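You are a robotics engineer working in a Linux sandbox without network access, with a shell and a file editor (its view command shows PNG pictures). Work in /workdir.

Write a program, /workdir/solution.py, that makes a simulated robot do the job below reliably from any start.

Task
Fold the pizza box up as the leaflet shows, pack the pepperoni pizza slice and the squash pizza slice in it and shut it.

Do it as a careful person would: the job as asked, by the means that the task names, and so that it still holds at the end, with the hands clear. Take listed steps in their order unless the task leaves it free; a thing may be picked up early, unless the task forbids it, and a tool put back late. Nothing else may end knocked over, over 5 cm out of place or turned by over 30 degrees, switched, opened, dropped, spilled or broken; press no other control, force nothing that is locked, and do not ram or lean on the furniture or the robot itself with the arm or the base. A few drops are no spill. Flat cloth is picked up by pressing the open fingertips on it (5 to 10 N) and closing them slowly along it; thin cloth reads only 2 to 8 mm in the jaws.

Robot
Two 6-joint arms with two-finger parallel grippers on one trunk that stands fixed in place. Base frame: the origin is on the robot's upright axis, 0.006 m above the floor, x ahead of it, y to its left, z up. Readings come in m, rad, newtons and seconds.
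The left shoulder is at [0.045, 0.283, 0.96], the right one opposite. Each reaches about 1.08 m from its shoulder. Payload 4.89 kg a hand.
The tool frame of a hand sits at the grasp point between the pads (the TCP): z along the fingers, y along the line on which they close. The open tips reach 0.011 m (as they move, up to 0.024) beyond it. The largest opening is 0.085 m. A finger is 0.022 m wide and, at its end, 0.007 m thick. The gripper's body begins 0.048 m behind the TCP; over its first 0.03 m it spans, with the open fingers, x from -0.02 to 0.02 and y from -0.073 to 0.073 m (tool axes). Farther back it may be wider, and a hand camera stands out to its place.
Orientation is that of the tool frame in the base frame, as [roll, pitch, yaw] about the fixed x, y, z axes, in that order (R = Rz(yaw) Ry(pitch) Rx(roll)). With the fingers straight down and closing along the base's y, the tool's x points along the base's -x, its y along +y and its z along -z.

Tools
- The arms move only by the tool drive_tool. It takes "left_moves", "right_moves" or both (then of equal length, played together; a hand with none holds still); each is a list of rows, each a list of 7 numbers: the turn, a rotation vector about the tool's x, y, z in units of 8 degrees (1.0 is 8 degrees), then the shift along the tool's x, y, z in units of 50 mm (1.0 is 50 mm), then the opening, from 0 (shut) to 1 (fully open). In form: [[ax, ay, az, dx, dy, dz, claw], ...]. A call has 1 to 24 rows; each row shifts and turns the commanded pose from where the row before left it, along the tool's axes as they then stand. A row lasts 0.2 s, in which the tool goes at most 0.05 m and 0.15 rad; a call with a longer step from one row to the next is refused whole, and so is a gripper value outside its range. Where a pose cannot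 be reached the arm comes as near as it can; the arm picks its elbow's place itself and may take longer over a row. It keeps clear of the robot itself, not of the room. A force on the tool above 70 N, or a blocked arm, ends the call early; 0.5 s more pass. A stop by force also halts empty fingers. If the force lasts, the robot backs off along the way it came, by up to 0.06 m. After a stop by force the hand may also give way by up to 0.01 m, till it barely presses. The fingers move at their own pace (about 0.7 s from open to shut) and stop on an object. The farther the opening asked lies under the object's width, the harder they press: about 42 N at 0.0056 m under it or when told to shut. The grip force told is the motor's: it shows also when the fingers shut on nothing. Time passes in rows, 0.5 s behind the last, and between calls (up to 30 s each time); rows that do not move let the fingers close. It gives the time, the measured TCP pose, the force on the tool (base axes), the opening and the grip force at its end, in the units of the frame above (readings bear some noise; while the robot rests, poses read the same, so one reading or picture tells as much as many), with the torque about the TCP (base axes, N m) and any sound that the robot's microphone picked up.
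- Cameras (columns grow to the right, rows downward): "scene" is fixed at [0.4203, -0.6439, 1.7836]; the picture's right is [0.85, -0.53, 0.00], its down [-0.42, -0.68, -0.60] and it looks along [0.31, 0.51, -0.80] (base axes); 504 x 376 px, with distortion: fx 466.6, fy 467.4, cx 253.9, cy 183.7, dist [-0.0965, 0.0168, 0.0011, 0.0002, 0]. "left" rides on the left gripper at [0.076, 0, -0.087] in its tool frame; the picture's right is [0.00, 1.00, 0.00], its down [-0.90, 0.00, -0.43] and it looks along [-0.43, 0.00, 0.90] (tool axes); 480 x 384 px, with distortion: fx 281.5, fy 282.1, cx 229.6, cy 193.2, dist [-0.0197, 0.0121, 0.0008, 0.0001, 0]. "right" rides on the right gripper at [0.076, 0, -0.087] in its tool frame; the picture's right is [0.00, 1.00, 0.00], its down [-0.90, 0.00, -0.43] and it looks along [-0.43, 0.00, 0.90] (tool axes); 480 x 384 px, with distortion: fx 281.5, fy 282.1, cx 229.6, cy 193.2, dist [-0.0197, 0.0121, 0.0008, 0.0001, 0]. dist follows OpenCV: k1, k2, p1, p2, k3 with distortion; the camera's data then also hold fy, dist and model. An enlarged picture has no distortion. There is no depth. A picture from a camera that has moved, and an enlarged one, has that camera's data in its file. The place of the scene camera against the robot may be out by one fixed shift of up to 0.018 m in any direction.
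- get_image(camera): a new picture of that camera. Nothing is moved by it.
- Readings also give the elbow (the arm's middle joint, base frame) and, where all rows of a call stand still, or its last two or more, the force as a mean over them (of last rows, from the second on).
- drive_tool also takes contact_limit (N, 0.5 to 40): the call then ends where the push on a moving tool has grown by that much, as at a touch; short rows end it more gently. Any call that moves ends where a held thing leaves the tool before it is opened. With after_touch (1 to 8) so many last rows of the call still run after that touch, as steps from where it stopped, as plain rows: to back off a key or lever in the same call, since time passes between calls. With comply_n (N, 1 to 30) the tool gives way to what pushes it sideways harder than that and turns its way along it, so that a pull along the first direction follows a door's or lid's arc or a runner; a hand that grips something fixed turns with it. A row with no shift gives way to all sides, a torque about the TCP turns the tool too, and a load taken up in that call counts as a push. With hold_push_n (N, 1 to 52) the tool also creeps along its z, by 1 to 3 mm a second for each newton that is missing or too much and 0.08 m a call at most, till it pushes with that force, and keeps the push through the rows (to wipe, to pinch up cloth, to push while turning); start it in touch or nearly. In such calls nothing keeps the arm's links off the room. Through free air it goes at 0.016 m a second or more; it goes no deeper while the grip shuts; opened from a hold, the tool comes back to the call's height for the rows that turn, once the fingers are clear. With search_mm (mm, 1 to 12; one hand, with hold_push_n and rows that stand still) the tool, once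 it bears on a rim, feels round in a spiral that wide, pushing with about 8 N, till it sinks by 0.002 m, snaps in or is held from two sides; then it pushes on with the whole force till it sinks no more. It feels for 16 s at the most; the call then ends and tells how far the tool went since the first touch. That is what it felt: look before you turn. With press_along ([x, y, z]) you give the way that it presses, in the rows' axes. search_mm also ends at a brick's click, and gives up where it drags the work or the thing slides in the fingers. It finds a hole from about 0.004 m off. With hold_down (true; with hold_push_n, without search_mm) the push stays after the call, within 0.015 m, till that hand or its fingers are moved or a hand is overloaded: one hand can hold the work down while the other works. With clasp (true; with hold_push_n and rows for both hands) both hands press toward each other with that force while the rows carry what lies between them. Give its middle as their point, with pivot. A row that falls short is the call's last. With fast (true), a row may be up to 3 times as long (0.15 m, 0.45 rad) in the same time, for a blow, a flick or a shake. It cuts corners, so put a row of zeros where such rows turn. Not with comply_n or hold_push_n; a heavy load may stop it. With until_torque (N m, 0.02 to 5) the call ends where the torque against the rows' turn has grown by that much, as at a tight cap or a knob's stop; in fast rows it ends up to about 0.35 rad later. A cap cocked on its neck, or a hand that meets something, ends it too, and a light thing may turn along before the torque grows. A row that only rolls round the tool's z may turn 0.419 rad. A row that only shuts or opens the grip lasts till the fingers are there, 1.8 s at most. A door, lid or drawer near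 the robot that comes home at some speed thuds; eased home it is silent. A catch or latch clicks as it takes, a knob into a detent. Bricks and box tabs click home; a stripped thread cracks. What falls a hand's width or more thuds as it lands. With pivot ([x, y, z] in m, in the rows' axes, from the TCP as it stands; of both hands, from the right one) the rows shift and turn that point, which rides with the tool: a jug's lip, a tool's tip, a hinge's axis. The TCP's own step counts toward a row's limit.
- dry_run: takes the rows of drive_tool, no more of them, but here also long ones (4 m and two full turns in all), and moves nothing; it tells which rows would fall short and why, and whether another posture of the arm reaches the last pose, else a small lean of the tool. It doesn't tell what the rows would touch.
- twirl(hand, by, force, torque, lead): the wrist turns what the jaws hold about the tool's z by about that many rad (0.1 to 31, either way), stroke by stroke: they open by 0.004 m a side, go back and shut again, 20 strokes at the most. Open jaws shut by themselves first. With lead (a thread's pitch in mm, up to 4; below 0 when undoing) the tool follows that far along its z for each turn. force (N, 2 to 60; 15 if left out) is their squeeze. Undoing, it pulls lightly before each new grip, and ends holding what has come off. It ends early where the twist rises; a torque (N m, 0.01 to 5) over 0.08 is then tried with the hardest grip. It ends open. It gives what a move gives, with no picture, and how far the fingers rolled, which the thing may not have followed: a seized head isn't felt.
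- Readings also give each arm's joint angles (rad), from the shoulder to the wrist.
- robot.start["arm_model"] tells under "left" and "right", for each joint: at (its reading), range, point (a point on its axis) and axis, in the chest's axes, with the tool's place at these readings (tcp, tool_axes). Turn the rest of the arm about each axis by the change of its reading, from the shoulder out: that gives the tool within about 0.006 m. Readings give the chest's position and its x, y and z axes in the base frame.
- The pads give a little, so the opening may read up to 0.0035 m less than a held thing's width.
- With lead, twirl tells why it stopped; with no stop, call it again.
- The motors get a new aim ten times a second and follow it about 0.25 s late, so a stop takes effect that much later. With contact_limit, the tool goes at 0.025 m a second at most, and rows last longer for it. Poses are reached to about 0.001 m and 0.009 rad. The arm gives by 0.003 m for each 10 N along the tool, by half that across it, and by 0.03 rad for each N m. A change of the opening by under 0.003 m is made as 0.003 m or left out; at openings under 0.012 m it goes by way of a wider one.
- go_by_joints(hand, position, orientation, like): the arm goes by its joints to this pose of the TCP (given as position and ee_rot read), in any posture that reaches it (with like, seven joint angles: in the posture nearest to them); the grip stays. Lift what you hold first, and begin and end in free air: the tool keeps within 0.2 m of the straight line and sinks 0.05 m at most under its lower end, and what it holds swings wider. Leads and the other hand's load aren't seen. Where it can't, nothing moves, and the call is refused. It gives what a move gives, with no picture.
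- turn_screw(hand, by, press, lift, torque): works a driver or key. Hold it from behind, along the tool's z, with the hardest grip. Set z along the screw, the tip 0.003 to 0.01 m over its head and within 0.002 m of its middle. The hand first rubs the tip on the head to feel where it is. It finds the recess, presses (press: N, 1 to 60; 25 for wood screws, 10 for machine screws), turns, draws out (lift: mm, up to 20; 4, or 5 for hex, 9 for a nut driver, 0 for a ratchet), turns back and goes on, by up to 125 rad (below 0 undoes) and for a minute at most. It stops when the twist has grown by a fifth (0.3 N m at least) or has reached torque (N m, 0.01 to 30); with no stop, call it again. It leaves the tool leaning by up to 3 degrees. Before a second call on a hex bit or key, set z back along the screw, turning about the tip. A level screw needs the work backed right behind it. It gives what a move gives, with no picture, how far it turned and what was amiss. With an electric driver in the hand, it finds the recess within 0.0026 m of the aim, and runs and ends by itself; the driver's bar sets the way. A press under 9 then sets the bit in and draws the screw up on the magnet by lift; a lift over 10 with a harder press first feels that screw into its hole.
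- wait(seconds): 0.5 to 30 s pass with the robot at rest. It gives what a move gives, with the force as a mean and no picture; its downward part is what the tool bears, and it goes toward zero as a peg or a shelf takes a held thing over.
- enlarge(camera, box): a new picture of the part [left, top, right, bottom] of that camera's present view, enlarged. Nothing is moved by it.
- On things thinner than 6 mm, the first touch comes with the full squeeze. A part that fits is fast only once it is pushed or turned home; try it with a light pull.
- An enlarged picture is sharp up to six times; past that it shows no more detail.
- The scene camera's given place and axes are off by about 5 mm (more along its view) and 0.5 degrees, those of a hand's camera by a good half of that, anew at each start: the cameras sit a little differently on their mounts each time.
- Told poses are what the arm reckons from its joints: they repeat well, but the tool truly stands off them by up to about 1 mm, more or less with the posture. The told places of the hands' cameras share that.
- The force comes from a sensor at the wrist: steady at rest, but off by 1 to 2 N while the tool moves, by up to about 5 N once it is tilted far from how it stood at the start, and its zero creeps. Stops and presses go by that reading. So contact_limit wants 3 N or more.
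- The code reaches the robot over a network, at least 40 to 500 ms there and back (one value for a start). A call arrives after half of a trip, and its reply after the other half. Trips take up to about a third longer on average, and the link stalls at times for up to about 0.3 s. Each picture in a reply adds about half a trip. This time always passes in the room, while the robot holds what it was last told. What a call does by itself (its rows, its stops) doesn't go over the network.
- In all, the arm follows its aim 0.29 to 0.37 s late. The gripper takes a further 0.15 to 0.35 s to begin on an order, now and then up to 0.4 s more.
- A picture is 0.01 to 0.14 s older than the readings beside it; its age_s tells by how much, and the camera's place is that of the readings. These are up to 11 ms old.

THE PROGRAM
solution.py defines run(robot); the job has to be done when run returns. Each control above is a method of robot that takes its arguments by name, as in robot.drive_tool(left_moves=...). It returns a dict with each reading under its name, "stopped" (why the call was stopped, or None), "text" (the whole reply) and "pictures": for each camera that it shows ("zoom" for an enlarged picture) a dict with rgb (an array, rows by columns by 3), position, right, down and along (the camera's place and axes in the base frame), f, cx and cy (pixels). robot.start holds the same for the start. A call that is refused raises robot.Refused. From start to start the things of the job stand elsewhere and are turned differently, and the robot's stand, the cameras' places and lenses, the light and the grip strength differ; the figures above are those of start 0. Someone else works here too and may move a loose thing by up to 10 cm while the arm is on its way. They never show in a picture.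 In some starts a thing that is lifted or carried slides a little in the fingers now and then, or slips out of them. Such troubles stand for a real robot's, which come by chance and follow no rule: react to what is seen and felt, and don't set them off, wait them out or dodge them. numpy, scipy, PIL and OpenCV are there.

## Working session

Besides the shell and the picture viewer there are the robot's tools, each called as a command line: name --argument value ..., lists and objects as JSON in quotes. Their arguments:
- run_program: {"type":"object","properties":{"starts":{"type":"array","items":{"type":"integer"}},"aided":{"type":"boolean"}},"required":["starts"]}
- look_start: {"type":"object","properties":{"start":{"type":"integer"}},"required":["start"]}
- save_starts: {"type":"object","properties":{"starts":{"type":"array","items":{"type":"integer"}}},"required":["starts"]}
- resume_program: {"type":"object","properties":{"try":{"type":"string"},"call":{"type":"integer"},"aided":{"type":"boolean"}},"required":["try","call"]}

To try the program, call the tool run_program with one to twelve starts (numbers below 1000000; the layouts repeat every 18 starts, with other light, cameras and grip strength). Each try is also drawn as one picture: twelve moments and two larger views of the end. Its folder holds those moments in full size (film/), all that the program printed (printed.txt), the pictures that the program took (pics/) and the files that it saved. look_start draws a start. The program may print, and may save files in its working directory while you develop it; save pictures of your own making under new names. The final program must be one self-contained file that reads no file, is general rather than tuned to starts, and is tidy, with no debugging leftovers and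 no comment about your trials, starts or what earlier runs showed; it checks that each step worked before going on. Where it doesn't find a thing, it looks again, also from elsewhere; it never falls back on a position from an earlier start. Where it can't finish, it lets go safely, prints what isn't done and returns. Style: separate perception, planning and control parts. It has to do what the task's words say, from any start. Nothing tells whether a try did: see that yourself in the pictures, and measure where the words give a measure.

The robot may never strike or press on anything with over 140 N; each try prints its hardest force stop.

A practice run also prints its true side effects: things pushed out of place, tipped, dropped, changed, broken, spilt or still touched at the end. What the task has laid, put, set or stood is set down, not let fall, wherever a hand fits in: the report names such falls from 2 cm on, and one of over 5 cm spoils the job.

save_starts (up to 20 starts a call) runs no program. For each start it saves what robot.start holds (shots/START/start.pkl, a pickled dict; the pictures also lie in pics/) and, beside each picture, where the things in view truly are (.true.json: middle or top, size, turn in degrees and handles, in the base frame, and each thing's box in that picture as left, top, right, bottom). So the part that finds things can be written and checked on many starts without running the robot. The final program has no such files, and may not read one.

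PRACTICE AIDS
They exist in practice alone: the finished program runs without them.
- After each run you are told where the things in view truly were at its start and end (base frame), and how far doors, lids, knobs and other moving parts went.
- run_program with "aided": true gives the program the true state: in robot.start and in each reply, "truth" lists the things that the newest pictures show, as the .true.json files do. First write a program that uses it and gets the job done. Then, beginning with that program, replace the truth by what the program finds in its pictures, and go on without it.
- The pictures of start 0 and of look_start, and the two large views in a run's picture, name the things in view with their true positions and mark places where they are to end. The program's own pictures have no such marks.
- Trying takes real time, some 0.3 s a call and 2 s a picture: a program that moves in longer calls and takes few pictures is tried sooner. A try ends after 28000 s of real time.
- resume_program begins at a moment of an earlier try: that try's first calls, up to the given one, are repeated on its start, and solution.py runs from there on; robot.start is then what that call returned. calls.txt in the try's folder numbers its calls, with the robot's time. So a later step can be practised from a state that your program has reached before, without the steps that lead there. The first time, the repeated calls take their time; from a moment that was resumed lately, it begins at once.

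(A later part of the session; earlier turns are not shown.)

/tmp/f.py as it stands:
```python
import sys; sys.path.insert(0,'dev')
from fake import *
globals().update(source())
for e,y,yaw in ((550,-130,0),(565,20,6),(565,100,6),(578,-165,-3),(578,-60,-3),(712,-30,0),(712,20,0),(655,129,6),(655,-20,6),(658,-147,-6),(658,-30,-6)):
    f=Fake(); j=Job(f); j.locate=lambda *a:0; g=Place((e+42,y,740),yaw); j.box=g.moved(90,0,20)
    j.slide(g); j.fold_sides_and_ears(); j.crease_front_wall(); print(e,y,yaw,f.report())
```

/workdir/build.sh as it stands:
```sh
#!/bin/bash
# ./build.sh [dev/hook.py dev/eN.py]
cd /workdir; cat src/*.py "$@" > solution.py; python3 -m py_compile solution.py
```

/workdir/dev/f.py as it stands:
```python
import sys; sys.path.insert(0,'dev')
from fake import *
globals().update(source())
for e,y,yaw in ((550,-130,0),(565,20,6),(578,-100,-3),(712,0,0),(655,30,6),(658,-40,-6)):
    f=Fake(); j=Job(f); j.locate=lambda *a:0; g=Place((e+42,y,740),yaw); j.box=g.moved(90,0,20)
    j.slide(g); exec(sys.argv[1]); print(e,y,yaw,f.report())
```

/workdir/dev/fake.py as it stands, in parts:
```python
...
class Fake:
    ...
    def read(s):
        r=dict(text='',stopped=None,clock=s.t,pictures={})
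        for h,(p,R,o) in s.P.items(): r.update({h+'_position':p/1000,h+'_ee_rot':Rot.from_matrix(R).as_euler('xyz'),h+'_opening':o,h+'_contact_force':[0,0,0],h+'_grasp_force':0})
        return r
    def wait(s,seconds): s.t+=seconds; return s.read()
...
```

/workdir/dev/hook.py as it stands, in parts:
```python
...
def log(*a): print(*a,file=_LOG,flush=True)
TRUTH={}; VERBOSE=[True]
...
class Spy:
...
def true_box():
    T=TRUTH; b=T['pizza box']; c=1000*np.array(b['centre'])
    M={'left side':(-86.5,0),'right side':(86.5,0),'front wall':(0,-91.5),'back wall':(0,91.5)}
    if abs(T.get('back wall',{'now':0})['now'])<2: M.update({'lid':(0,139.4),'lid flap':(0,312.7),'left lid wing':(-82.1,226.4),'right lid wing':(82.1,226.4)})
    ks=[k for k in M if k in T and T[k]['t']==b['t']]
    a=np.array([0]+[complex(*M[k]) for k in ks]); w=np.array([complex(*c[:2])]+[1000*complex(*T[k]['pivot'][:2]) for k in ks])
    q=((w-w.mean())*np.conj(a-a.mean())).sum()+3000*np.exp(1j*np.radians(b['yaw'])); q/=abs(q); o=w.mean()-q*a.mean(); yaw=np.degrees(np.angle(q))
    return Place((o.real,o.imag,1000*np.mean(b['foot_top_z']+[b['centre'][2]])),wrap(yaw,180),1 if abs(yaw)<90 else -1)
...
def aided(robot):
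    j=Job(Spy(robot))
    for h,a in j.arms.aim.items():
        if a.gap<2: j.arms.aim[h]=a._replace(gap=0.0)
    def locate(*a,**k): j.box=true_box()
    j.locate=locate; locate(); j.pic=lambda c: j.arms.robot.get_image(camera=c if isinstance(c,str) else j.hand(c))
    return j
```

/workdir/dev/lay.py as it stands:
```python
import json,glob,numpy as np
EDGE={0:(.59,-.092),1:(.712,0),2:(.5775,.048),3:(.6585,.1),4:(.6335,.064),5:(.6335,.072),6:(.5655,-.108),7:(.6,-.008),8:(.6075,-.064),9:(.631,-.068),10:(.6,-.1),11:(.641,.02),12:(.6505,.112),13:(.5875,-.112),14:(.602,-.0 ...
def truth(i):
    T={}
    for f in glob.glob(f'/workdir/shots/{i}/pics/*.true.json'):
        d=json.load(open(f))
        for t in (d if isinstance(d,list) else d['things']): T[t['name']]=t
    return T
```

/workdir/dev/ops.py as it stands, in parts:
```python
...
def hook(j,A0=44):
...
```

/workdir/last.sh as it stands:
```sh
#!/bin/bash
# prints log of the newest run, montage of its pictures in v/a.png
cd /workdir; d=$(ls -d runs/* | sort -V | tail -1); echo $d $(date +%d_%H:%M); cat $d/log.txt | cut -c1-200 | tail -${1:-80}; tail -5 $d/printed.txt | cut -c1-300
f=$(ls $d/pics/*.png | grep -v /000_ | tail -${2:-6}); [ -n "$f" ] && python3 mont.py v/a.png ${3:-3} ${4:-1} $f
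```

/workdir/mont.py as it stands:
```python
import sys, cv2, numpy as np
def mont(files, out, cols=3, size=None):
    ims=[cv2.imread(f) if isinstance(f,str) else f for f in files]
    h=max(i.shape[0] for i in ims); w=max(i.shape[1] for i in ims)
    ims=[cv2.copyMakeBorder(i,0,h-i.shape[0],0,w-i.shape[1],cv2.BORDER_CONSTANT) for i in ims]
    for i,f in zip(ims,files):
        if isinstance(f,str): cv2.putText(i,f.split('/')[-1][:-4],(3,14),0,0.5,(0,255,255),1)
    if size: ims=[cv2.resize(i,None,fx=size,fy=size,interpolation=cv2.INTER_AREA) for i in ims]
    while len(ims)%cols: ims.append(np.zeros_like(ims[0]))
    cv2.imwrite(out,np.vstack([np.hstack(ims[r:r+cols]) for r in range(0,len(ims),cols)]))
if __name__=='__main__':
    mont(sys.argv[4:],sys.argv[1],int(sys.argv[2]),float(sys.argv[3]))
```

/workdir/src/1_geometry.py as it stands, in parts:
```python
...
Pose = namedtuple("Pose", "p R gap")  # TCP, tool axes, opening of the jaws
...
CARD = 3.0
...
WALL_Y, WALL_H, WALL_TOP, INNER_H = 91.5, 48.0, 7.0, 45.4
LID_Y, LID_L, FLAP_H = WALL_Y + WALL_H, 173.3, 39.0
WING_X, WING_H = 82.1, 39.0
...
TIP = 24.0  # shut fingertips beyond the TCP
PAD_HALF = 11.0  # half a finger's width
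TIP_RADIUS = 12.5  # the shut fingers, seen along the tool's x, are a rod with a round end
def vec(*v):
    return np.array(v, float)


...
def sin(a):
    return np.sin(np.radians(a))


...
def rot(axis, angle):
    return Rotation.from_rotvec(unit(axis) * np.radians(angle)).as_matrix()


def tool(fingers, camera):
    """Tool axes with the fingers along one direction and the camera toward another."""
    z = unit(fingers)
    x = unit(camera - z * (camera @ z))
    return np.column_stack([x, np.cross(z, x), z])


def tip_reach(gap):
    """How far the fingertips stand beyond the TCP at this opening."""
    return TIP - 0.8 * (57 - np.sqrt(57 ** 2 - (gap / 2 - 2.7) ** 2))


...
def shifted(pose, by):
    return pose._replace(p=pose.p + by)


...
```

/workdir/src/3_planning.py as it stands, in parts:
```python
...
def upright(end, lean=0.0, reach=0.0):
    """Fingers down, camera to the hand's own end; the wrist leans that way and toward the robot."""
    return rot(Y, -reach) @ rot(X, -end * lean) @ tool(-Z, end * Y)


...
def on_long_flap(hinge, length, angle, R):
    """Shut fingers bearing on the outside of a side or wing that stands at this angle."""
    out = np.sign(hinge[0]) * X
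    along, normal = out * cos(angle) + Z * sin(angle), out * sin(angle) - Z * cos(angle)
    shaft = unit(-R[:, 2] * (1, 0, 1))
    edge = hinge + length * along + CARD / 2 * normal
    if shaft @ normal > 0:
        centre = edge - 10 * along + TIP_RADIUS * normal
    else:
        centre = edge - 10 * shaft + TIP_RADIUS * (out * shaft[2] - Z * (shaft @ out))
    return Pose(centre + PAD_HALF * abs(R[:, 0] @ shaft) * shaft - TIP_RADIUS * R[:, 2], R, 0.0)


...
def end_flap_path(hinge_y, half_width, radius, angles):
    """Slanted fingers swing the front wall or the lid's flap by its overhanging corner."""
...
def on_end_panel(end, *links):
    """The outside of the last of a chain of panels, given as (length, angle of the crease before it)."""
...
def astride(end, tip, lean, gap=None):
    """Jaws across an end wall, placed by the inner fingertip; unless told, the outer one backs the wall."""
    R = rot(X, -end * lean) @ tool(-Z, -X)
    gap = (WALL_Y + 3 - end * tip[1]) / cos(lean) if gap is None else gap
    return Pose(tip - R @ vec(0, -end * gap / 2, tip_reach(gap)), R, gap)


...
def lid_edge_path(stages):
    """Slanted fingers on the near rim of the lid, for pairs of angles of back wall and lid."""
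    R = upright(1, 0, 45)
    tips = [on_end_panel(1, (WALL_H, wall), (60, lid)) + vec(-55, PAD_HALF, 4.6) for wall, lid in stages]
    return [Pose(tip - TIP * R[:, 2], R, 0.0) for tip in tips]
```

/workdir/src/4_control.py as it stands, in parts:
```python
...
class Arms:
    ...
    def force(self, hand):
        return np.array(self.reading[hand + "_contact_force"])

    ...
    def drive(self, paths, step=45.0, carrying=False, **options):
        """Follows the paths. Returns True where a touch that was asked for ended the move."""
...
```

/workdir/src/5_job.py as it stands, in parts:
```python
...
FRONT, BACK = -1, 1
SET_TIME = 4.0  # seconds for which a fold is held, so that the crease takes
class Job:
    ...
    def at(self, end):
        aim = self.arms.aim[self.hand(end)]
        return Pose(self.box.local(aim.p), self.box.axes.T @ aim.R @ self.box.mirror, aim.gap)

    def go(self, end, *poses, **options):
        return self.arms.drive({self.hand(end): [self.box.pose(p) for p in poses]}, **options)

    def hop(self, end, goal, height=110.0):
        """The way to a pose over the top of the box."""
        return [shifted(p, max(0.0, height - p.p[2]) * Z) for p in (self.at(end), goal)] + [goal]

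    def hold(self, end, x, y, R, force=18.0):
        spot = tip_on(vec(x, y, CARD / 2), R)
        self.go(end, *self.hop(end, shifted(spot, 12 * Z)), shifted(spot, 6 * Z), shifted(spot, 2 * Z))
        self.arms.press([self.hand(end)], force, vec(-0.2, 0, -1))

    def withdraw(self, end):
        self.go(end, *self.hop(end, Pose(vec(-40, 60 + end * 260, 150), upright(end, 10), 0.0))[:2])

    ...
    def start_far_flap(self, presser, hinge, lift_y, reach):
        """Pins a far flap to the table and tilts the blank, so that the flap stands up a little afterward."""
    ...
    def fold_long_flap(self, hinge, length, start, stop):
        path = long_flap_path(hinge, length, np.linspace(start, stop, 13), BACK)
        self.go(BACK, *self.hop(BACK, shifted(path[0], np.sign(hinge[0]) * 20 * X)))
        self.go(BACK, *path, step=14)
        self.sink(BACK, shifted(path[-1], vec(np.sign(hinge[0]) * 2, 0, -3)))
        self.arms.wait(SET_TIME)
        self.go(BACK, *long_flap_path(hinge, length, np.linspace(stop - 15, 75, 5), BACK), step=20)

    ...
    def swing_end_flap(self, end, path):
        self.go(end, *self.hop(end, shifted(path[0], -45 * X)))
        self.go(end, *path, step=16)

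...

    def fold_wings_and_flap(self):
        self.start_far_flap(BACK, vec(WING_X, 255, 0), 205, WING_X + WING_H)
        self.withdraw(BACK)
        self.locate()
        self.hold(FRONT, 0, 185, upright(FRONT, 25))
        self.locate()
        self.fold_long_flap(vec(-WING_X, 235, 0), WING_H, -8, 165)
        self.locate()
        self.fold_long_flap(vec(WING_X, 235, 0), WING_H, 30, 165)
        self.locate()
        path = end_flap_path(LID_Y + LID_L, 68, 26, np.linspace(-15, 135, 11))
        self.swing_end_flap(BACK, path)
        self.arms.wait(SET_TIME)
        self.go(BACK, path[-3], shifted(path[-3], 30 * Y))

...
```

resume_program --try "030_start1" --call 82 --aided true

```text
start 1: the program ran to its end; ended at 309 s after 42 calls; force stops 0; side effects: none; picture: runs/031_start1/film.png
truly, at the start (base frame, m): pizza box middle [0.854, -0.034, 0.749], turned 30.0 degrees; pepperoni pizza slice middle [0.896, -0.441, 0.767], turned -7.0 degrees; pizza box inside top [0.853, -0.033, 0.75], turned 30.0 degrees; squash pizza slice middle [0.915, -0.342, 0.767], turned -14.0 degrees; pizza box left lid wing middle [0.651, 0.114, 0.749], turned to 0.0 degrees (shut 90.0, open 0.0); pizza box left back ear middle [0.7, 0.01, 0.749], turned to 0.0 degrees (shut 90.0, open 0.0); pizza box lid middle [0.74, 0.161, 0.749], turned to -0.0 degrees (shut 90.0, open 0.0); pizza box lid flap middle [0.687, 0.253, 0.749], turned to 0.0 degrees (shut 90.0, open 0.0); pizza box back wall middle [0.796, 0.066, 0.749], turned to -0.0 degrees (shut 90.0, open 0.0); pizza box left side middle [0.758, -0.09, 0.749], turned to 0.0 degrees (shut 90.0, open 0.0); pizza box right lid wing middle [0.826, 0.215, 0.749], turned to 0.0 degrees (shut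 90.0, open 0.0)
truly, at the end (base frame, m): pizza box middle [0.716, -0.029, 0.749], turned -3.0 degrees; pepperoni pizza slice middle [0.896, -0.441, 0.767], turned -7.0 degrees; pizza box inside top [0.716, -0.027, 0.75], turned -3.0 degrees; squash pizza slice middle [0.915, -0.342, 0.767], turned -14.0 degrees; pizza box left lid wing middle [0.644, 0.132, 0.868], turned to 99.5 degrees (shut 90.0, open 0.0); pizza box lid middle [0.723, 0.142, 0.856], turned to 15.6 degrees (shut 90.0, open 0.0); pizza box left back ear middle [0.66, 0.059, 0.772], turned to 95.9 degrees (shut 90.0, open 0.0); pizza box wall top middle [0.712, -0.117, 0.796], turned to 94.8 degrees (shut 90.0, open 0.0); pizza box front wall middle [0.712, -0.12, 0.773], turned to 89.5 degrees (shut 90.0, open 0.0); pizza box inner wall middle [0.712, -0.113, 0.772], turned to 84.4 degrees (shut 90.0, open 0.0); pizza box back wall middle [0.72, 0.08, 0.765], turned to 43.5 degrees (shut 90.0, open 0.0); pizza box lid flap middle [0.726, 0.198, 0.946], turned to -5.2 degrees (shut 90.0, open 0.0); pizza box left side middle [0.63, -0.025, 0.773], turned to 91.4 degrees (shut 90.0, open 0.0); pizza box right lid wing middle [0.801, 0.125, 0.868], turned to 100.7 degrees (shut 90.0, open 0.0); pizza box right back ear middle [0.778, 0.056, 0.772], turned to 92.2 degrees (shut 90.0, open 0.0); pizza box right side middle [0.801, -0.032, 0.773], turned to 91.4 degrees (shut 90.0, open 0.0)
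truly, parts that move: pizza box left lid wing turns from 90 (shut) to 0 (open) degrees: 0 at the start, 0 to 170.7 on the way, 99.5 at the end; pizza box left back ear turns from 90 (shut) to 0 (open) degrees: 0 at the start, 0 to 147 on the way, 95.9 at the end; pizza box lid turns from 90 (shut) to 0 (open) degrees: -0 at the start, -1.4 to 34.5 on the way, 15.6 at the end; pizza box lid flap turns from 90 (shut) to 0 (open) degrees: 0 at the start, -5.2 to 1.3 on the way, -5.2 at the end; pizza box back wall turns from 90 (shut) to 0 (open) degrees: -0 at the start, -0 to 92.3 on the way, 43.5 at the end; pizza box left side turns from 90 (shut) to 0 (open) degrees: 0 at the start, 0 to 91.6 on the way, 91.4 at the end; pizza box right lid wing turns from 90 (shut) to 0 (open) degrees: 0 at the start, 0 to 172 on the way, 100.7 at the end; pizza box left front ear turns from 90 (shut) to 0 (open) degrees: 89.7 at the start, 89.6 to 90.1 on the way, 89.6 at the end
```

```bash
cd /workdir && ./last.sh 100 3 3 0.8
```

```text
runs/031_start1 03_23:45
0 aided LS92 RS92 LF90 RF90 LB96 RB92 FW90 WT77 IW102 BW2 piz[741,-22,749,6,0] pep[896,-441,767,-7,0] squ[915,-342,767,-14,0]
3 seat_tabs WT95 IW84 R[-10,-1,33] >>heard: click, click
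5 hold piz[741,-22,751,6,2] L[-4,-1,10]
6 hold L[-6,0,22]
8 start_far_flap LW3 RW50 piz[782,-19,820,6,54]
10 start_far_flap RW14 piz[745,-21,774,6,15]
11 withdraw LW1 RW20 piz[741,-21,749,6,0]
12 hold piz[741,-22,753,6,3] R[-6,-6,27]
13 hold R[-4,-5,18]
15 fold_long_flap LW160 piz[740,-22,753,4,3] L[-5,-1,4]
16 sink LW170 L[2,-1,7]
18 fold_long_flap LW100
19 fold_long_flap L[-6,0,17]
20 fold_long_flap RW164 L[5,0,4]
21 sink RW172 L[-3,0,10]
23 fold_long_flap RW101
25 swing_end_flap LD14 piz[742,-27,753,3,3] L[-10,15,-2]
27 fold_wings_and LD0 piz[708,-22,752,-7,2]
29 hold piz[708,-22,749,-7,0] R[0,-1,5]
30 hold R[2,-1,19]
32 swing_end_flap BW88
33 raise_lid LD5 piz[711,-23,749,-8,0]
34 raise_lid RB94 BW91 LD21
35 raise_lid LB110 RB109 LD33 piz[711,-25,749,-7,0] L[0,12,8]
36 raise_lid LB119 RB119 piz[714,-27,749,-5,1] L[-6,26,27]
37 raise_lid LB145 RB145 BW92 piz[716,-29,749,-4,3] L[-13,37,47]
38 raise_lid LB147 RB147
39 raise_lid LB96 RB92 BW44 LD16 piz[716,-29,749,-3,0]
40 withdraw FL-5
```

```bash
cd /workdir
python3 - <<'E'
s=open('src/5_job.py').read()
a=s.index("    def fold_wings_and_flap")
s=s[:a]+'''    def fold_wings(self):
        self.start_far_flap(BACK, vec(WING_X, 255, 0), 205, WING_X + WING_H)
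        self.withdraw(BACK)
        self.locate()
        self.hold(FRONT, 0, 185, upright(FRONT, 25))
        self.locate()
        self.fold_long_flap(vec(-WING_X, 235, 0), WING_H, -8, 160)
        self.locate()
        self.fold_long_flap(vec(WING_X, 235, 0), WING_H, 30, 160)

    def fold_lid_flap(self):
        self.withdraw(BACK)
        self.locate()
        self.hold(FRONT, 0, 255, upright(FRONT, 35), 22)
        self.locate()
        path = end_flap_path(LID_Y + LID_L, 68, 28, np.linspace(-15, 140, 11))
        self.swing_end_flap(BACK, path[:6])
        for p in path[6:]: self.go(BACK, p)
        self.arms.wait(SET_TIME)
        self.go(BACK, path[-3], shifted(path[-3], 30 * Y))

    def raise_back_wall(self):
        self.locate()
        self.hold(FRONT, 0, -10, upright(FRONT, 20))
        self.locate()
        path = end_flap_path(WALL_Y, 84, 62, np.linspace(-8, 86, 8))
        self.swing_end_flap(BACK, path)
        self.arms.wait(SET_TIME)
        self.go(BACK, *path[:2:-1], shifted(path[3], -45 * X))
'''
s=s.replace("Pose(vec(-40, 60 + end * 260, 150)","Pose(vec(-40, 80 + end * 280, 150)")
open('src/5_job.py','w').write(s)
s=open('src/3_planning.py').read()
s=s.replace("    return Pose(centre + PAD_HALF","    centre[2] = max(centre[2], TIP_RADIUS)\n    return Pose(centre + PAD_HALF")
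open('src/3_planning.py','w').write(s)
s=open('dev/hook.py').read()
s=s.replace("    def locate(*a,**k): j.box=true_box()","    def locate(*a,**k):\n        j.box=true_box(); b=TRUTH['pizza box']\n        if b.get('tilt',0)>.5: j.box.origin[2]=1000*b['centre'][2]-91*sin(b['tilt'])")
open('dev/hook.py','w').write(s)
E
python3 dev/f.py "j.hold(BACK,0,20,upright(BACK,32)); j.fold_wings(); j.fold_lid_flap(); j.raise_back_wall()"
cat > dev/e10.py <<'E'
def run(robot):
    j=aided(robot)
    j.fold_lid_flap(); j.pic(BACK); j.raise_back_wall(); j.withdraw(FRONT); j.pic(FRONT); j.pic('scene')
E
./build.sh dev/hook.py dev/e10.py
```

```text
550 -130 0 115s 
565 20 6 115s fold_long_flap:q3=-0.00048 swing_end_flap:q3=0.027 swing_end_flap:q4=0.073
578 -100 -3 115s 
712 0 0 116s 
655 30 6 115s 
658 -40 -6 115s 
```

resume_program --try "031_start1" --call 105 --aided true

```text
start 1: the program ran to its end; ended at 312 s after 22 calls; force stops 0; side effects: none; picture: runs/032_start1/film.png
truly, at the start (base frame, m): pizza box middle [0.854, -0.034, 0.749], turned 30.0 degrees; pepperoni pizza slice middle [0.896, -0.441, 0.767], turned -7.0 degrees; pizza box inside top [0.853, -0.033, 0.75], turned 30.0 degrees; squash pizza slice middle [0.915, -0.342, 0.767], turned -14.0 degrees; pizza box left lid wing middle [0.651, 0.114, 0.749], turned to 0.0 degrees (shut 90.0, open 0.0); pizza box left back ear middle [0.7, 0.01, 0.749], turned to 0.0 degrees (shut 90.0, open 0.0); pizza box lid middle [0.74, 0.161, 0.749], turned to -0.0 degrees (shut 90.0, open 0.0); pizza box lid flap middle [0.687, 0.253, 0.749], turned to 0.0 degrees (shut 90.0, open 0.0); pizza box back wall middle [0.796, 0.066, 0.749], turned to -0.0 degrees (shut 90.0, open 0.0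); pizza box left side middle [0.758, -0.09, 0.749], turned to 0.0 degrees (shut 90.0, open 0.0); pizza box right lid wing middle [0.826, 0.215, 0.749], turned to 0.0 degrees (shut 90.0, open 0.0)
truly, at the end (base frame, m): pizza box middle [0.742, -0.022, 0.749], turned 5.0 degrees; pepperoni pizza slice middle [0.896, -0.441, 0.767], turned -7.0 degrees; pizza box inside top [0.742, -0.02, 0.75], turned 5.0 degrees; squash pizza slice middle [0.915, -0.342, 0.767], turned -14.0 degrees; pizza box left back ear middle [0.677, 0.058, 0.772], turned to 95.6 degrees (shut 90.0, open 0.0); pizza box left lid wing middle [0.648, 0.165, 0.843], turned to 99.7 degrees (shut 90.0, open 0.0); pizza box back wall middle [0.733, 0.089, 0.763], turned to 35.5 degrees (shut 90.0, open 0.0); pizza box wall top middle [0.749, -0.11, 0.796], turned to 94.8 degrees (shut 90.0, open 0.0); pizza box lid middle [0.726, 0.179, 0.826], turned to -0.5 degrees (shut 90.0, open 0.0); pizza box left side middle [0.657, -0.029, 0.773], turned to 91.6 degrees (shut 90.0, open 0.0); pizza box front wall middle [0.75, -0.114, 0.773], turned to 89.5 degrees (shut 90.0, open 0.0); pizza box inner wall middle [0.749, -0.107, 0.772], turned to 84.4 degrees (shut 90.0, open 0.0); pizza box right back ear middle [0.794, 0.07, 0.772], turned to 92.0 degrees (shut 90.0, open 0.0); pizza box lid flap middle [0.721, 0.242, 0.894], turned to 76.3 degrees (shut 90.0, open 0.0); pizza box right lid wing middle [0.805, 0.177, 0.843], turned to 100.8 degrees (shut 90.0, open 0.0); pizza box right side middle [0.828, -0.015, 0.773], turned to 91.6 degrees (shut 90.0, open 0.0)
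truly, parts that move: pizza box left lid wing turns from 90 (shut) to 0 (open) degrees: 0 at the start, 0 to 170.7 on the way, 99.7 at the end; pizza box left back ear turns from 90 (shut) to 0 (open) degrees: 0 at the start, 0 to 95.9 on the way, 95.6 at the end; pizza box lid turns from 90 (shut) to 0 (open) degrees: -0 at the start, -1.4 to 0.2 on the way, -0.5 at the end; pizza box lid flap turns from 90 (shut) to 0 (open) degrees: 0 at the start, 0 to 133.4 on the way, 76.3 at the end; pizza box back wall turns from 90 (shut) to 0 (open) degrees: -0 at the start, -0 to 87.8 on the way, 35.5 at the end; pizza box left side turns from 90 (shut) to 0 (open) degrees: 0 at the start, 0 to 91.6 on the way, 91.6 at the end; pizza box right lid wing turns from 90 (shut) to 0 (open) degrees: 0 at the start, 0 to 172 on the way, 100.8 at the end; pizza box wall top turns from 90 (shut) to 0 (open) degrees: 77.2 at the start, 77.2 to 94.8 on the way, 94.8 at the end
```

```bash
cd /workdir && ./last.sh 100 3 3 0.8
```

```text
runs/032_start1 03_23:49
0 aided LS92 RS92 LB96 RB92 FW90 WT95 IW84 BW3 LW100 RW101 piz[741,-21,753,5,3] pep[896,-441,767,-7,0] squ[915,-342,767,-14,0]
2 hold R[-2,-2,13]
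3 hold R[-3,-3,24]
5 swing_end_flap FL54
6 fold_lid_flap FL69
7 fold_lid_flap FL89
8 fold_lid_flap FL102
9 fold_lid_flap FL116
10 fold_lid_flap FL132
12 fold_lid_flap FL76
14 hold piz[741,-22,749,5,0] R[-5,-1,17]
15 hold R[-6,-1,20]
17 swing_end_flap BW87
19 raise_back_wal BW36
```

```bash
cd /workdir
python3 - <<'E'
import sys; sys.path.insert(0,'dev')
from lay import *
for i in range(18):
    T=truth(i); o=[]
    for k in T:
        if 'slice' in k and 'goal' not in k or 'board' in k:
            t=T[k]; o.append(f"{k[:3]}{np.int32(np.round(1000*np.array(t['centre'][:2]))).tolist()} {t['yaw']:.0f} {np.int32(np.round(1000*np.array(t['size']))).tolist()}".replace(', ',','))
    print(i,' | '.join(sorted(o)))
print(T['pepperoni pizza slice']); print([k for k in T if 'box' not in k])
E
cat > dev/e10.py <<'E'
def run(robot):
    j=aided(robot); A=j.arms; h='right'
    t=TRUTH['pepperoni pizza slice']; c=1000*np.array(t['centre']); R=tool(-Z,rot(Z,t['yaw'])@-X)
    A.drive({h:[Pose(c+200*Z,R,85)]}); j.pic(h)
    top=j.box.origin[2]-1.5+10
    P=lambda g,z=0: Pose(vec(*c[:2],top+5+tip_reach(54)+z),R,g)
    A.drive({h:[P(70,30),P(70,8),P(70)]}); j.pic(h)
    for g in (60,57,54,51,48):
        A.drive({h:[P(g)]*3}); log(g,A.reading['right_opening'],A.reading['right_grasp_force'],A.force(h))
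        if A.reading['right_grasp_force']>2.5: break
    A.drive({h:[P(g,10),P(g,40)]},step=15); A.wait(1); log(g,A.reading['right_opening'],A.reading['right_grasp_force'],A.force(h)); j.pic(h)
    A.drive({h:[P(g,10),P(g,0)]},step=10); A.drive({h:[P(70)]*2}); A.drive({h:[P(70,100)]});  A.wait(1); log(A.force(h)); j.pic(h)
E
./build.sh dev/hook.py dev/e10.py
```

```text
0 pep[863,-338] 22 [125,54,20] | squ[831,-243] 15 [125,54,20]
1 pep[896,-441] -7 [125,54,20] | squ[915,-342] -14 [125,54,20]
2 pep[842,-444] 175 [125,54,20] | squ[826,-542] 168 [125,54,20]
3 pep[764,-524] -103 [125,54,20] | squ[860,-552] -110 [125,54,20]
4 pep[869,-412] -108 [125,54,20] | squ[962,-449] -115 [125,54,20]
5 pep[913,-395] -154 [125,54,20] | squ[950,-488] -161 [125,54,20]
6 pep[839,-316] 46 [125,54,20] | ser[805,-279] 42 [160,200,10] | squ[771,-242] 39 [125,54,20]
7 pep[945,-298] 172 [125,54,20] | squ[925,-396] 165 [125,54,20]
8 pep[927,-413] 24 [125,54,20] | squ[893,-319] 17 [125,54,20]
9 pep[956,-338] 164 [125,54,20] | squ[923,-433] 157 [125,54,20]
10 pep[902,-273] 112 [125,54,20] | ser[854,-289] 108 [160,200,10] | squ[807,-305] 105 [125,54,20]
11 pep[890,-448] -21 [125,54,20] | ser[911,-403] -25 [160,200,10] | squ[933,-358] -28 [125,54,20]
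12 pep[770,-372] -124 [125,54,20] | ser[810,-403] -128 [160,200,10] | squ[849,-434] -131 [125,54,20]
13 pep[829,-285] -115 [125,54,20] | ser[872,-309] -119 [160,200,10] | squ[916,-334] -122 [125,54,20]
14 pep[866,-403] 78 [125,54,20] | squ[770,-376] 71 [125,54,20]
15 pep[863,-304] -86 [125,54,20] | squ[963,-305] -93 [125,54,20]
16 pep[949,-234] -47 [125,54,20] | squ[1027,-172] -54 [125,54,20]
17 pep[788,-427] 52 [125,54,20] | ser[750,-394] 48 [160,200,10] | squ[713,-361] 45 [125,54,20]
{'name': 'pepperoni pizza slice', 'centre': [0.788, -0.427, 0.762], 'size': [0.125, 0.054, 0.02], 'yaw': 52.0, 'tilt': 0, 'foot_top_z': [0.752, 0.772]}
['pepperoni pizza slice', 'squash pizza slice', 'serving board']
```

resume_program --try "032_start1" --call 127 --aided true

```text
start 1: the program ran to its end; ended at 335 s after 17 calls; force stops 0; side effects: none; picture: runs/033_start1/film.png
truly, at the start (base frame, m): pizza box middle [0.854, -0.034, 0.749], turned 30.0 degrees; pepperoni pizza slice middle [0.896, -0.441, 0.767], turned -7.0 degrees; pizza box inside top [0.853, -0.033, 0.75], turned 30.0 degrees; squash pizza slice middle [0.915, -0.342, 0.767], turned -14.0 degrees; pizza box left lid wing middle [0.651, 0.114, 0.749], turned to 0.0 degrees (shut 90.0, open 0.0); pizza box left back ear middle [0.7, 0.01, 0.749], turned to 0.0 degrees (shut 90.0, open 0.0); pizza box lid middle [0.74, 0.161, 0.749], turned to -0.0 degrees (shut 90.0, open 0.0); pizza box lid flap middle [0.687, 0.253, 0.749], turned to 0.0 degrees (shut 90.0, open 0.0); pizza box back wall middle [0.796, 0.066, 0.749], turned to -0.0 degrees (shut 90.0, open 0.0); pizza box left side middle [0.758, -0.09, 0.749], turned to 0.0 degrees (shut 90.0, open 0.0); pizza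 box right lid wing middle [0.826, 0.215, 0.749], turned to 0.0 degrees (shut 90.0, open 0.0)
truly, at the end (base frame, m): pizza box middle [0.742, -0.022, 0.749], turned 5.0 degrees; pepperoni pizza slice middle [0.896, -0.44, 0.767], turned -7.0 degrees; pizza box inside top [0.742, -0.02, 0.75], turned 5.0 degrees; squash pizza slice middle [0.915, -0.342, 0.767], turned -14.0 degrees; pizza box left back ear middle [0.677, 0.058, 0.772], turned to 95.6 degrees (shut 90.0, open 0.0); pizza box left lid wing middle [0.648, 0.165, 0.843], turned to 99.7 degrees (shut 90.0, open 0.0); pizza box back wall middle [0.733, 0.089, 0.763], turned to 35.5 degrees (shut 90.0, open 0.0); serving board middle [0.905, -0.392, 0.752], turned -11.0 degrees; pizza box lid middle [0.726, 0.179, 0.826], turned to -0.5 degrees (shut 90.0, open 0.0); pizza box left side middle [0.657, -0.029, 0.773], turned to 91.6 degrees (shut 90.0, open 0.0); pizza box right back ear middle [0.794, 0.07, 0.772], turned to 92.0 degrees (shut 90.0, open 0.0); pizza box lid flap middle [0.721, 0.242, 0.894], turned to 76.3 degrees (shut 90.0, open 0.0); pizza box right lid wing middle [0.805, 0.177, 0.843], turned to 100.8 degrees (shut 90.0, open 0.0); pizza box right side middle [0.828, -0.015, 0.773], turned to 91.6 degrees (shut 90.0, open 0.0); pizza box inner wall middle [0.749, -0.107, 0.772], turned to 84.4 degrees (shut 90.0, open 0.0); pizza box wall top middle [0.749, -0.11, 0.796], turned to 94.8 degrees (shut 90.0, open 0.0)
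truly, parts that move: pizza box left lid wing turns from 90 (shut) to 0 (open) degrees: 0 at the start, 0 to 99.7 on the way, 99.7 at the end; pizza box left back ear turns from 90 (shut) to 0 (open) degrees: 0 at the start, 0 to 95.6 on the way, 95.6 at the end; pizza box lid turns from 90 (shut) to 0 (open) degrees: -0 at the start, -1 to 0.2 on the way, -0.5 at the end; pizza box lid flap turns from 90 (shut) to 0 (open) degrees: 0 at the start, 0 to 133.4 on the way, 76.3 at the end; pizza box back wall turns from 90 (shut) to 0 (open) degrees: -0 at the start, -0 to 87.8 on the way, 35.5 at the end; pizza box left side turns from 90 (shut) to 0 (open) degrees: 0 at the start, 0 to 91.6 on the way, 91.6 at the end; pizza box right lid wing turns from 90 (shut) to 0 (open) degrees: 0 at the start, 0 to 100.9 on the way, 100.8 at the end; pizza box right back ear turns from 90 (shut) to 0 (open) degrees: 92.1 at the start, 92 to 92.1 on the way, 92 at the end
```

```bash
cd /workdir && ./last.sh 100 4 2 1
```

```text
runs/033_start1 03_23:52
0 aided LS92 RS92 LB96 RB92 WT95 IW84 BW36 LW100 RW101 FL76 piz[742,-22,749,5,0] pep[896,-441,767,-7,0] squ[915,-342,767,-14,0]
60 0.0604 0.1 [-0.3  0.1  0.4]
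57 0.0571 0.1 [-0.1  0.   0. ]
54 0.0545 0.3 [ 0.  -0.4  0.2]
8 run grip 50.5/1.8
51 0.0505 1.8 [-0.2  0.1  0.7]
9 run grip 48.5/2.0
48 0.0485 2.0 [0.  0.  0.5]
10 run pep[896,-440,807,-7,0] grip 48.5/2.1
48 0.0485 2.2 [ 0.1  0.  -1.1]
13 run pep[896,-440,767,-7,0] grip 48.5/2.3
[ 0.2  0.2 -0.6]
```

View /workdir/v/a.png

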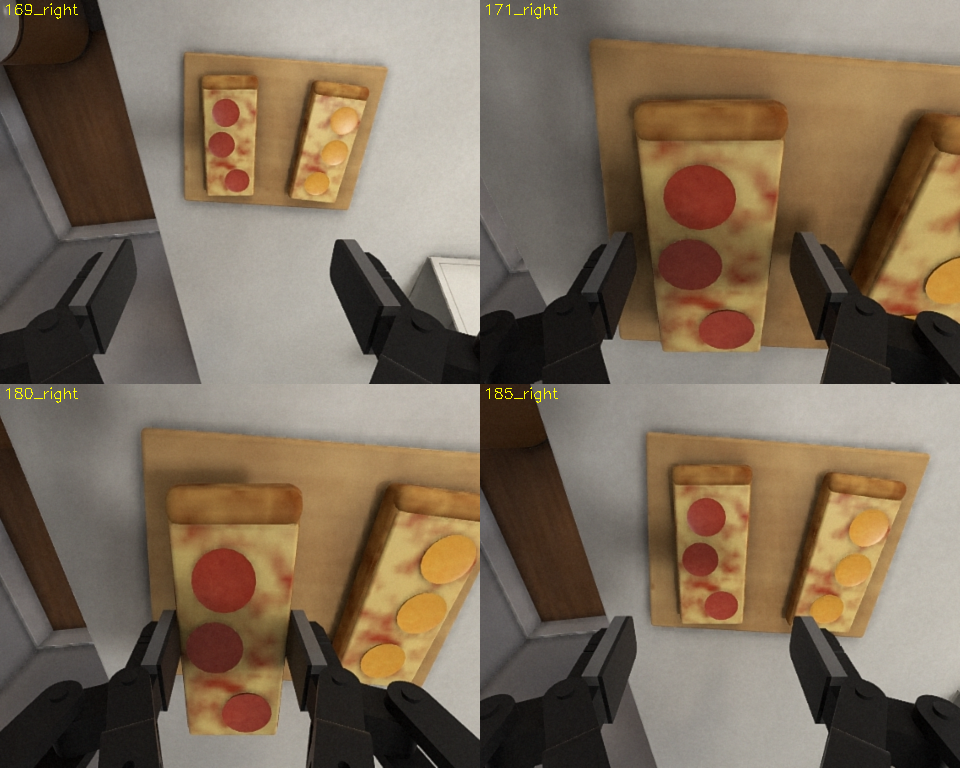

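```bash
cd /workdir
cat >> src/3_planning.py <<'E'


def on_lid(slope, along):
    return on_end_panel(1, (WALL_H, 90), (along, 90 - slope))


def astride_flap(slope, lean, gap):
    """One finger on the lid by its front edge, the other before the flap."""
    return astride(-1, on_lid(slope, LID_L - 13), lean, gap)


def against_end_wall(end, clear):
    """Shut fingers, leaning far out, that prop an end wall from without."""
    R = rot(X, -end * 50) @ tool(-Z, -X)
    return Pose(vec(0, end * (WALL_Y + CARD / 2 + 4 + clear), 34) - TIP * R[:, 2], R, 0.0)
E
cat > dev/e10.py <<'E'
def run(robot):
    j=aided(robot); A=j.arms; h='right'
    for n,x in (('pepperoni',35),('squash',-33)):
        t=TRUTH[n+' pizza slice']; c=1000*np.array(t['centre']); R=tool(-Z,rot(Z,t['yaw'])@-X)
        top=j.box.origin[2]-1.5+10
        P=lambda g,z=0: Pose(vec(*c[:2],top+5+tip_reach(48)+z),R,g)
        A.drive({h:[P(75,120),P(75,30),P(75,8),P(75)]})
        for g in (54,48,45):
            A.drive({h:[P(g)]*3})
        A.drive({h:[P(g,10),P(g,90)]},step=20)
        Q=lambda g,z=0: Pose(vec(x,3,1.5+5+tip_reach(48)+z),upright(FRONT),g)
        j.go(FRONT,Q(g,90),Q(g,15),step=25); j.go(FRONT,Q(g,0),step=5); j.go(FRONT,*[Q(58)]*3); j.go(FRONT,Q(58,20),Q(58,140),step=20)
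    j.pic(FRONT); log('packed')
    j.locate()
    j.go(FRONT,*j.hop(FRONT,against_end_wall(-1,20)),against_end_wall(-1,5),against_end_wall(-1,0))
    j.swing_end_flap(BACK,end_flap_path(WALL_Y,84,62,np.linspace(15,86,6)))
    for p in lid_edge_path(((88,0),(90,20),(90,40),(90,55),(90,68))): j.go(BACK,p,step=12)
    j.locate()
    j.go(FRONT,against_end_wall(-1,40),shifted(against_end_wall(-1,40),110*Z),shifted(astride_flap(19,22,34),45*Z)); j.pic(FRONT)
    j.go(FRONT,astride_flap(19,22,34),step=12)
    j.go(BACK,shifted(j.at(BACK),40*Z),*j.hop(BACK,against_end_wall(1,30),130)); j.go(BACK,against_end_wall(1,0),step=8); j.pic(FRONT)
    for a in ((19,35,26),(19,48,19),(15,48,19),(11,48,19),(8,48,19),(5,25,19),(2,8,19),(0,0,19)):
        j.go(FRONT,*[astride_flap(*a)]*2)
        if a[0]==11: j.pic(FRONT)
    j.go(FRONT,shifted(j.at(FRONT),60*Z)); j.go(BACK,against_end_wall(1,40)); A.wait(10); j.withdraw(FRONT); j.withdraw(BACK); j.pic('scene'); A.wait(20)
E
./build.sh dev/hook.py dev/e10.py
```

```text
(no output)
```

resume_program --try "032_start1" --call 127 --aided true

```text
start 1: the program ran to its end; ended at 438 s after 50 calls; force stops 0; side effects: none; picture: runs/034_start1/film.png
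truly, at the start (base frame, m): pizza box middle [0.854, -0.034, 0.749], turned 30.0 degrees; pepperoni pizza slice middle [0.896, -0.441, 0.767], turned -7.0 degrees; pizza box inside top [0.853, -0.033, 0.75], turned 30.0 degrees; squash pizza slice middle [0.915, -0.342, 0.767], turned -14.0 degrees; pizza box left lid wing middle [0.651, 0.114, 0.749], turned to 0.0 degrees (shut 90.0, open 0.0); pizza box left back ear middle [0.7, 0.01, 0.749], turned to 0.0 degrees (shut 90.0, open 0.0); pizza box lid middle [0.74, 0.161, 0.749], turned to -0.0 degrees (shut 90.0, open 0.0); pizza box lid flap middle [0.687, 0.253, 0.749], turned to 0.0 degrees (shut 90.0, open 0.0); pizza box back wall middle [0.796, 0.066, 0.749], turned to -0.0 degrees (shut 90.0, open 0.0); pizza box left side middle [0.758, -0.09, 0.749], turned to 0.0 degrees (shut 90.0, open 0.0); pizza box right lid wing middle [0.826, 0.215, 0.749], turned to 0.0 degrees (shut 90.0, open 0.0)
truly, at the end (base frame, m): pizza box middle [0.745, -0.023, 0.749], turned 6.0 degrees; pizza box wall top middle [0.754, -0.111, 0.796], turned to 94.7 degrees (shut 90.0, open 0.0); pizza box front wall middle [0.754, -0.114, 0.773], turned to 89.4 degrees (shut 90.0, open 0.0); pizza box lid flap middle [0.753, -0.103, 0.779], turned to 87.5 degrees (shut 90.0, open 0.0); pizza box inner wall middle [0.753, -0.107, 0.773], turned to 84.5 degrees (shut 90.0, open 0.0); pizza box lid middle [0.745, -0.016, 0.797], turned to 92.0 degrees (shut 90.0, open 0.0); pizza box left lid wing middle [0.666, -0.027, 0.779], turned to 99.5 degrees (shut 90.0, open 0.0); pizza box left side middle [0.66, -0.031, 0.773], turned to 91.6 degrees (shut 90.0, open 0.0); pizza box right side middle [0.831, -0.014, 0.773],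 turned to 91.5 degrees (shut 90.0, open 0.0); serving board middle [0.905, -0.392, 0.752], turned -11.0 degrees; pizza box back wall middle [0.736, 0.07, 0.773], turned to 87.4 degrees (shut 90.0, open 0.0); pizza box left back ear middle [0.678, 0.059, 0.772], turned to 91.1 degrees (shut 90.0, open 0.0)
truly, parts that move: pizza box left lid wing turns from 90 (shut) to 0 (open) degrees: 0 at the start, 0 to 99.7 on the way, 99.5 at the end; pizza box left back ear turns from 90 (shut) to 0 (open) degrees: 0 at the start, 0 to 95.6 on the way, 91.1 at the end; pizza box lid turns from 90 (shut) to 0 (open) degrees: -0 at the start, -0.9 to 92.2 on the way, 92 at the end; pizza box lid flap turns from 90 (shut) to 0 (open) degrees: 0 at the start, 0 to 99.8 on the way, 87.5 at the end; pizza box back wall turns from 90 (shut) to 0 (open) degrees: -0 at the start, -0 to 90.7 on the way, 87.4 at the end; pizza box left side turns from 90 (shut) to 0 (open) degrees: 0 at the start, 0 to 91.6 on the way, 91.6 at the end; pizza box right lid wing turns from 90 (shut) to 0 (open) degrees: 0 at the start, 0 to 100.8 on the way, 100.7 at the end; pizza box wall top turns from 90 (shut) to 0 (open) degrees: 94.8 at the start, 94.7 to 94.8 on the way, 94.7 at the end
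```

```bash
cd /workdir && ./last.sh 100 5 3 0.8
```

```text
runs/034_start1 03_23:56
0 aided LS92 RS92 LB96 RB92 FW90 WT95 IW84 BW36 LW100 RW101 FL76 piz[742,-22,749,5,0] pep[896,-441,767,-7,0] squ[915,-342,767,-14,0]
3 run grip 47.5/2.4
4 run grip 51.5/12.1 >>stopped in row 3 (right hand): the held thing left the tool; the commanded pose is now the
5 run grip 46.9/4.2
6 run pep[895,-441,856,-7,0] grip 46.5/3.8
7 run pep[777,-16,773,95,0] grip 46.5/3.3
8 run pep[777,-16,760,95,0] grip 46.9/4.0
13 run grip 47.2/3.4
14 run grip 45.9/4.1
15 run squ[915,-342,856,-14,0] grip 45.5/3.9
16 run squ[710,-21,774,94,0] grip 45.5/4.0
17 run squ[710,-21,760,94,0] grip 45.9/4.4
packed
23 swing_end_flap BW85 piz[744,-24,749,5,0] pep[780,-17,760,94,0]
24 run LD5 piz[746,-22,749,5,0] pep[782,-17,760,94,0] squ[713,-22,760,95,0]
25 run RB94 BW91 LD16
26 run LD36
27 run LD51
28 run LD64
29 run squ[713,-24,760,96,0]
31 run LD70
35 run RB92 BW88 LD74 FL80
36 run LD75 FL100 R[0,-4,2] grip 17.5/1.7
37 run LB94 LD79 FL97 R[2,-3,2]
38 run LB92 LD82 FL94 grip 17.5/1.7
40 run LD85 FL92
41 run LD87
42 run LD90 FL89
43 run LD92
```

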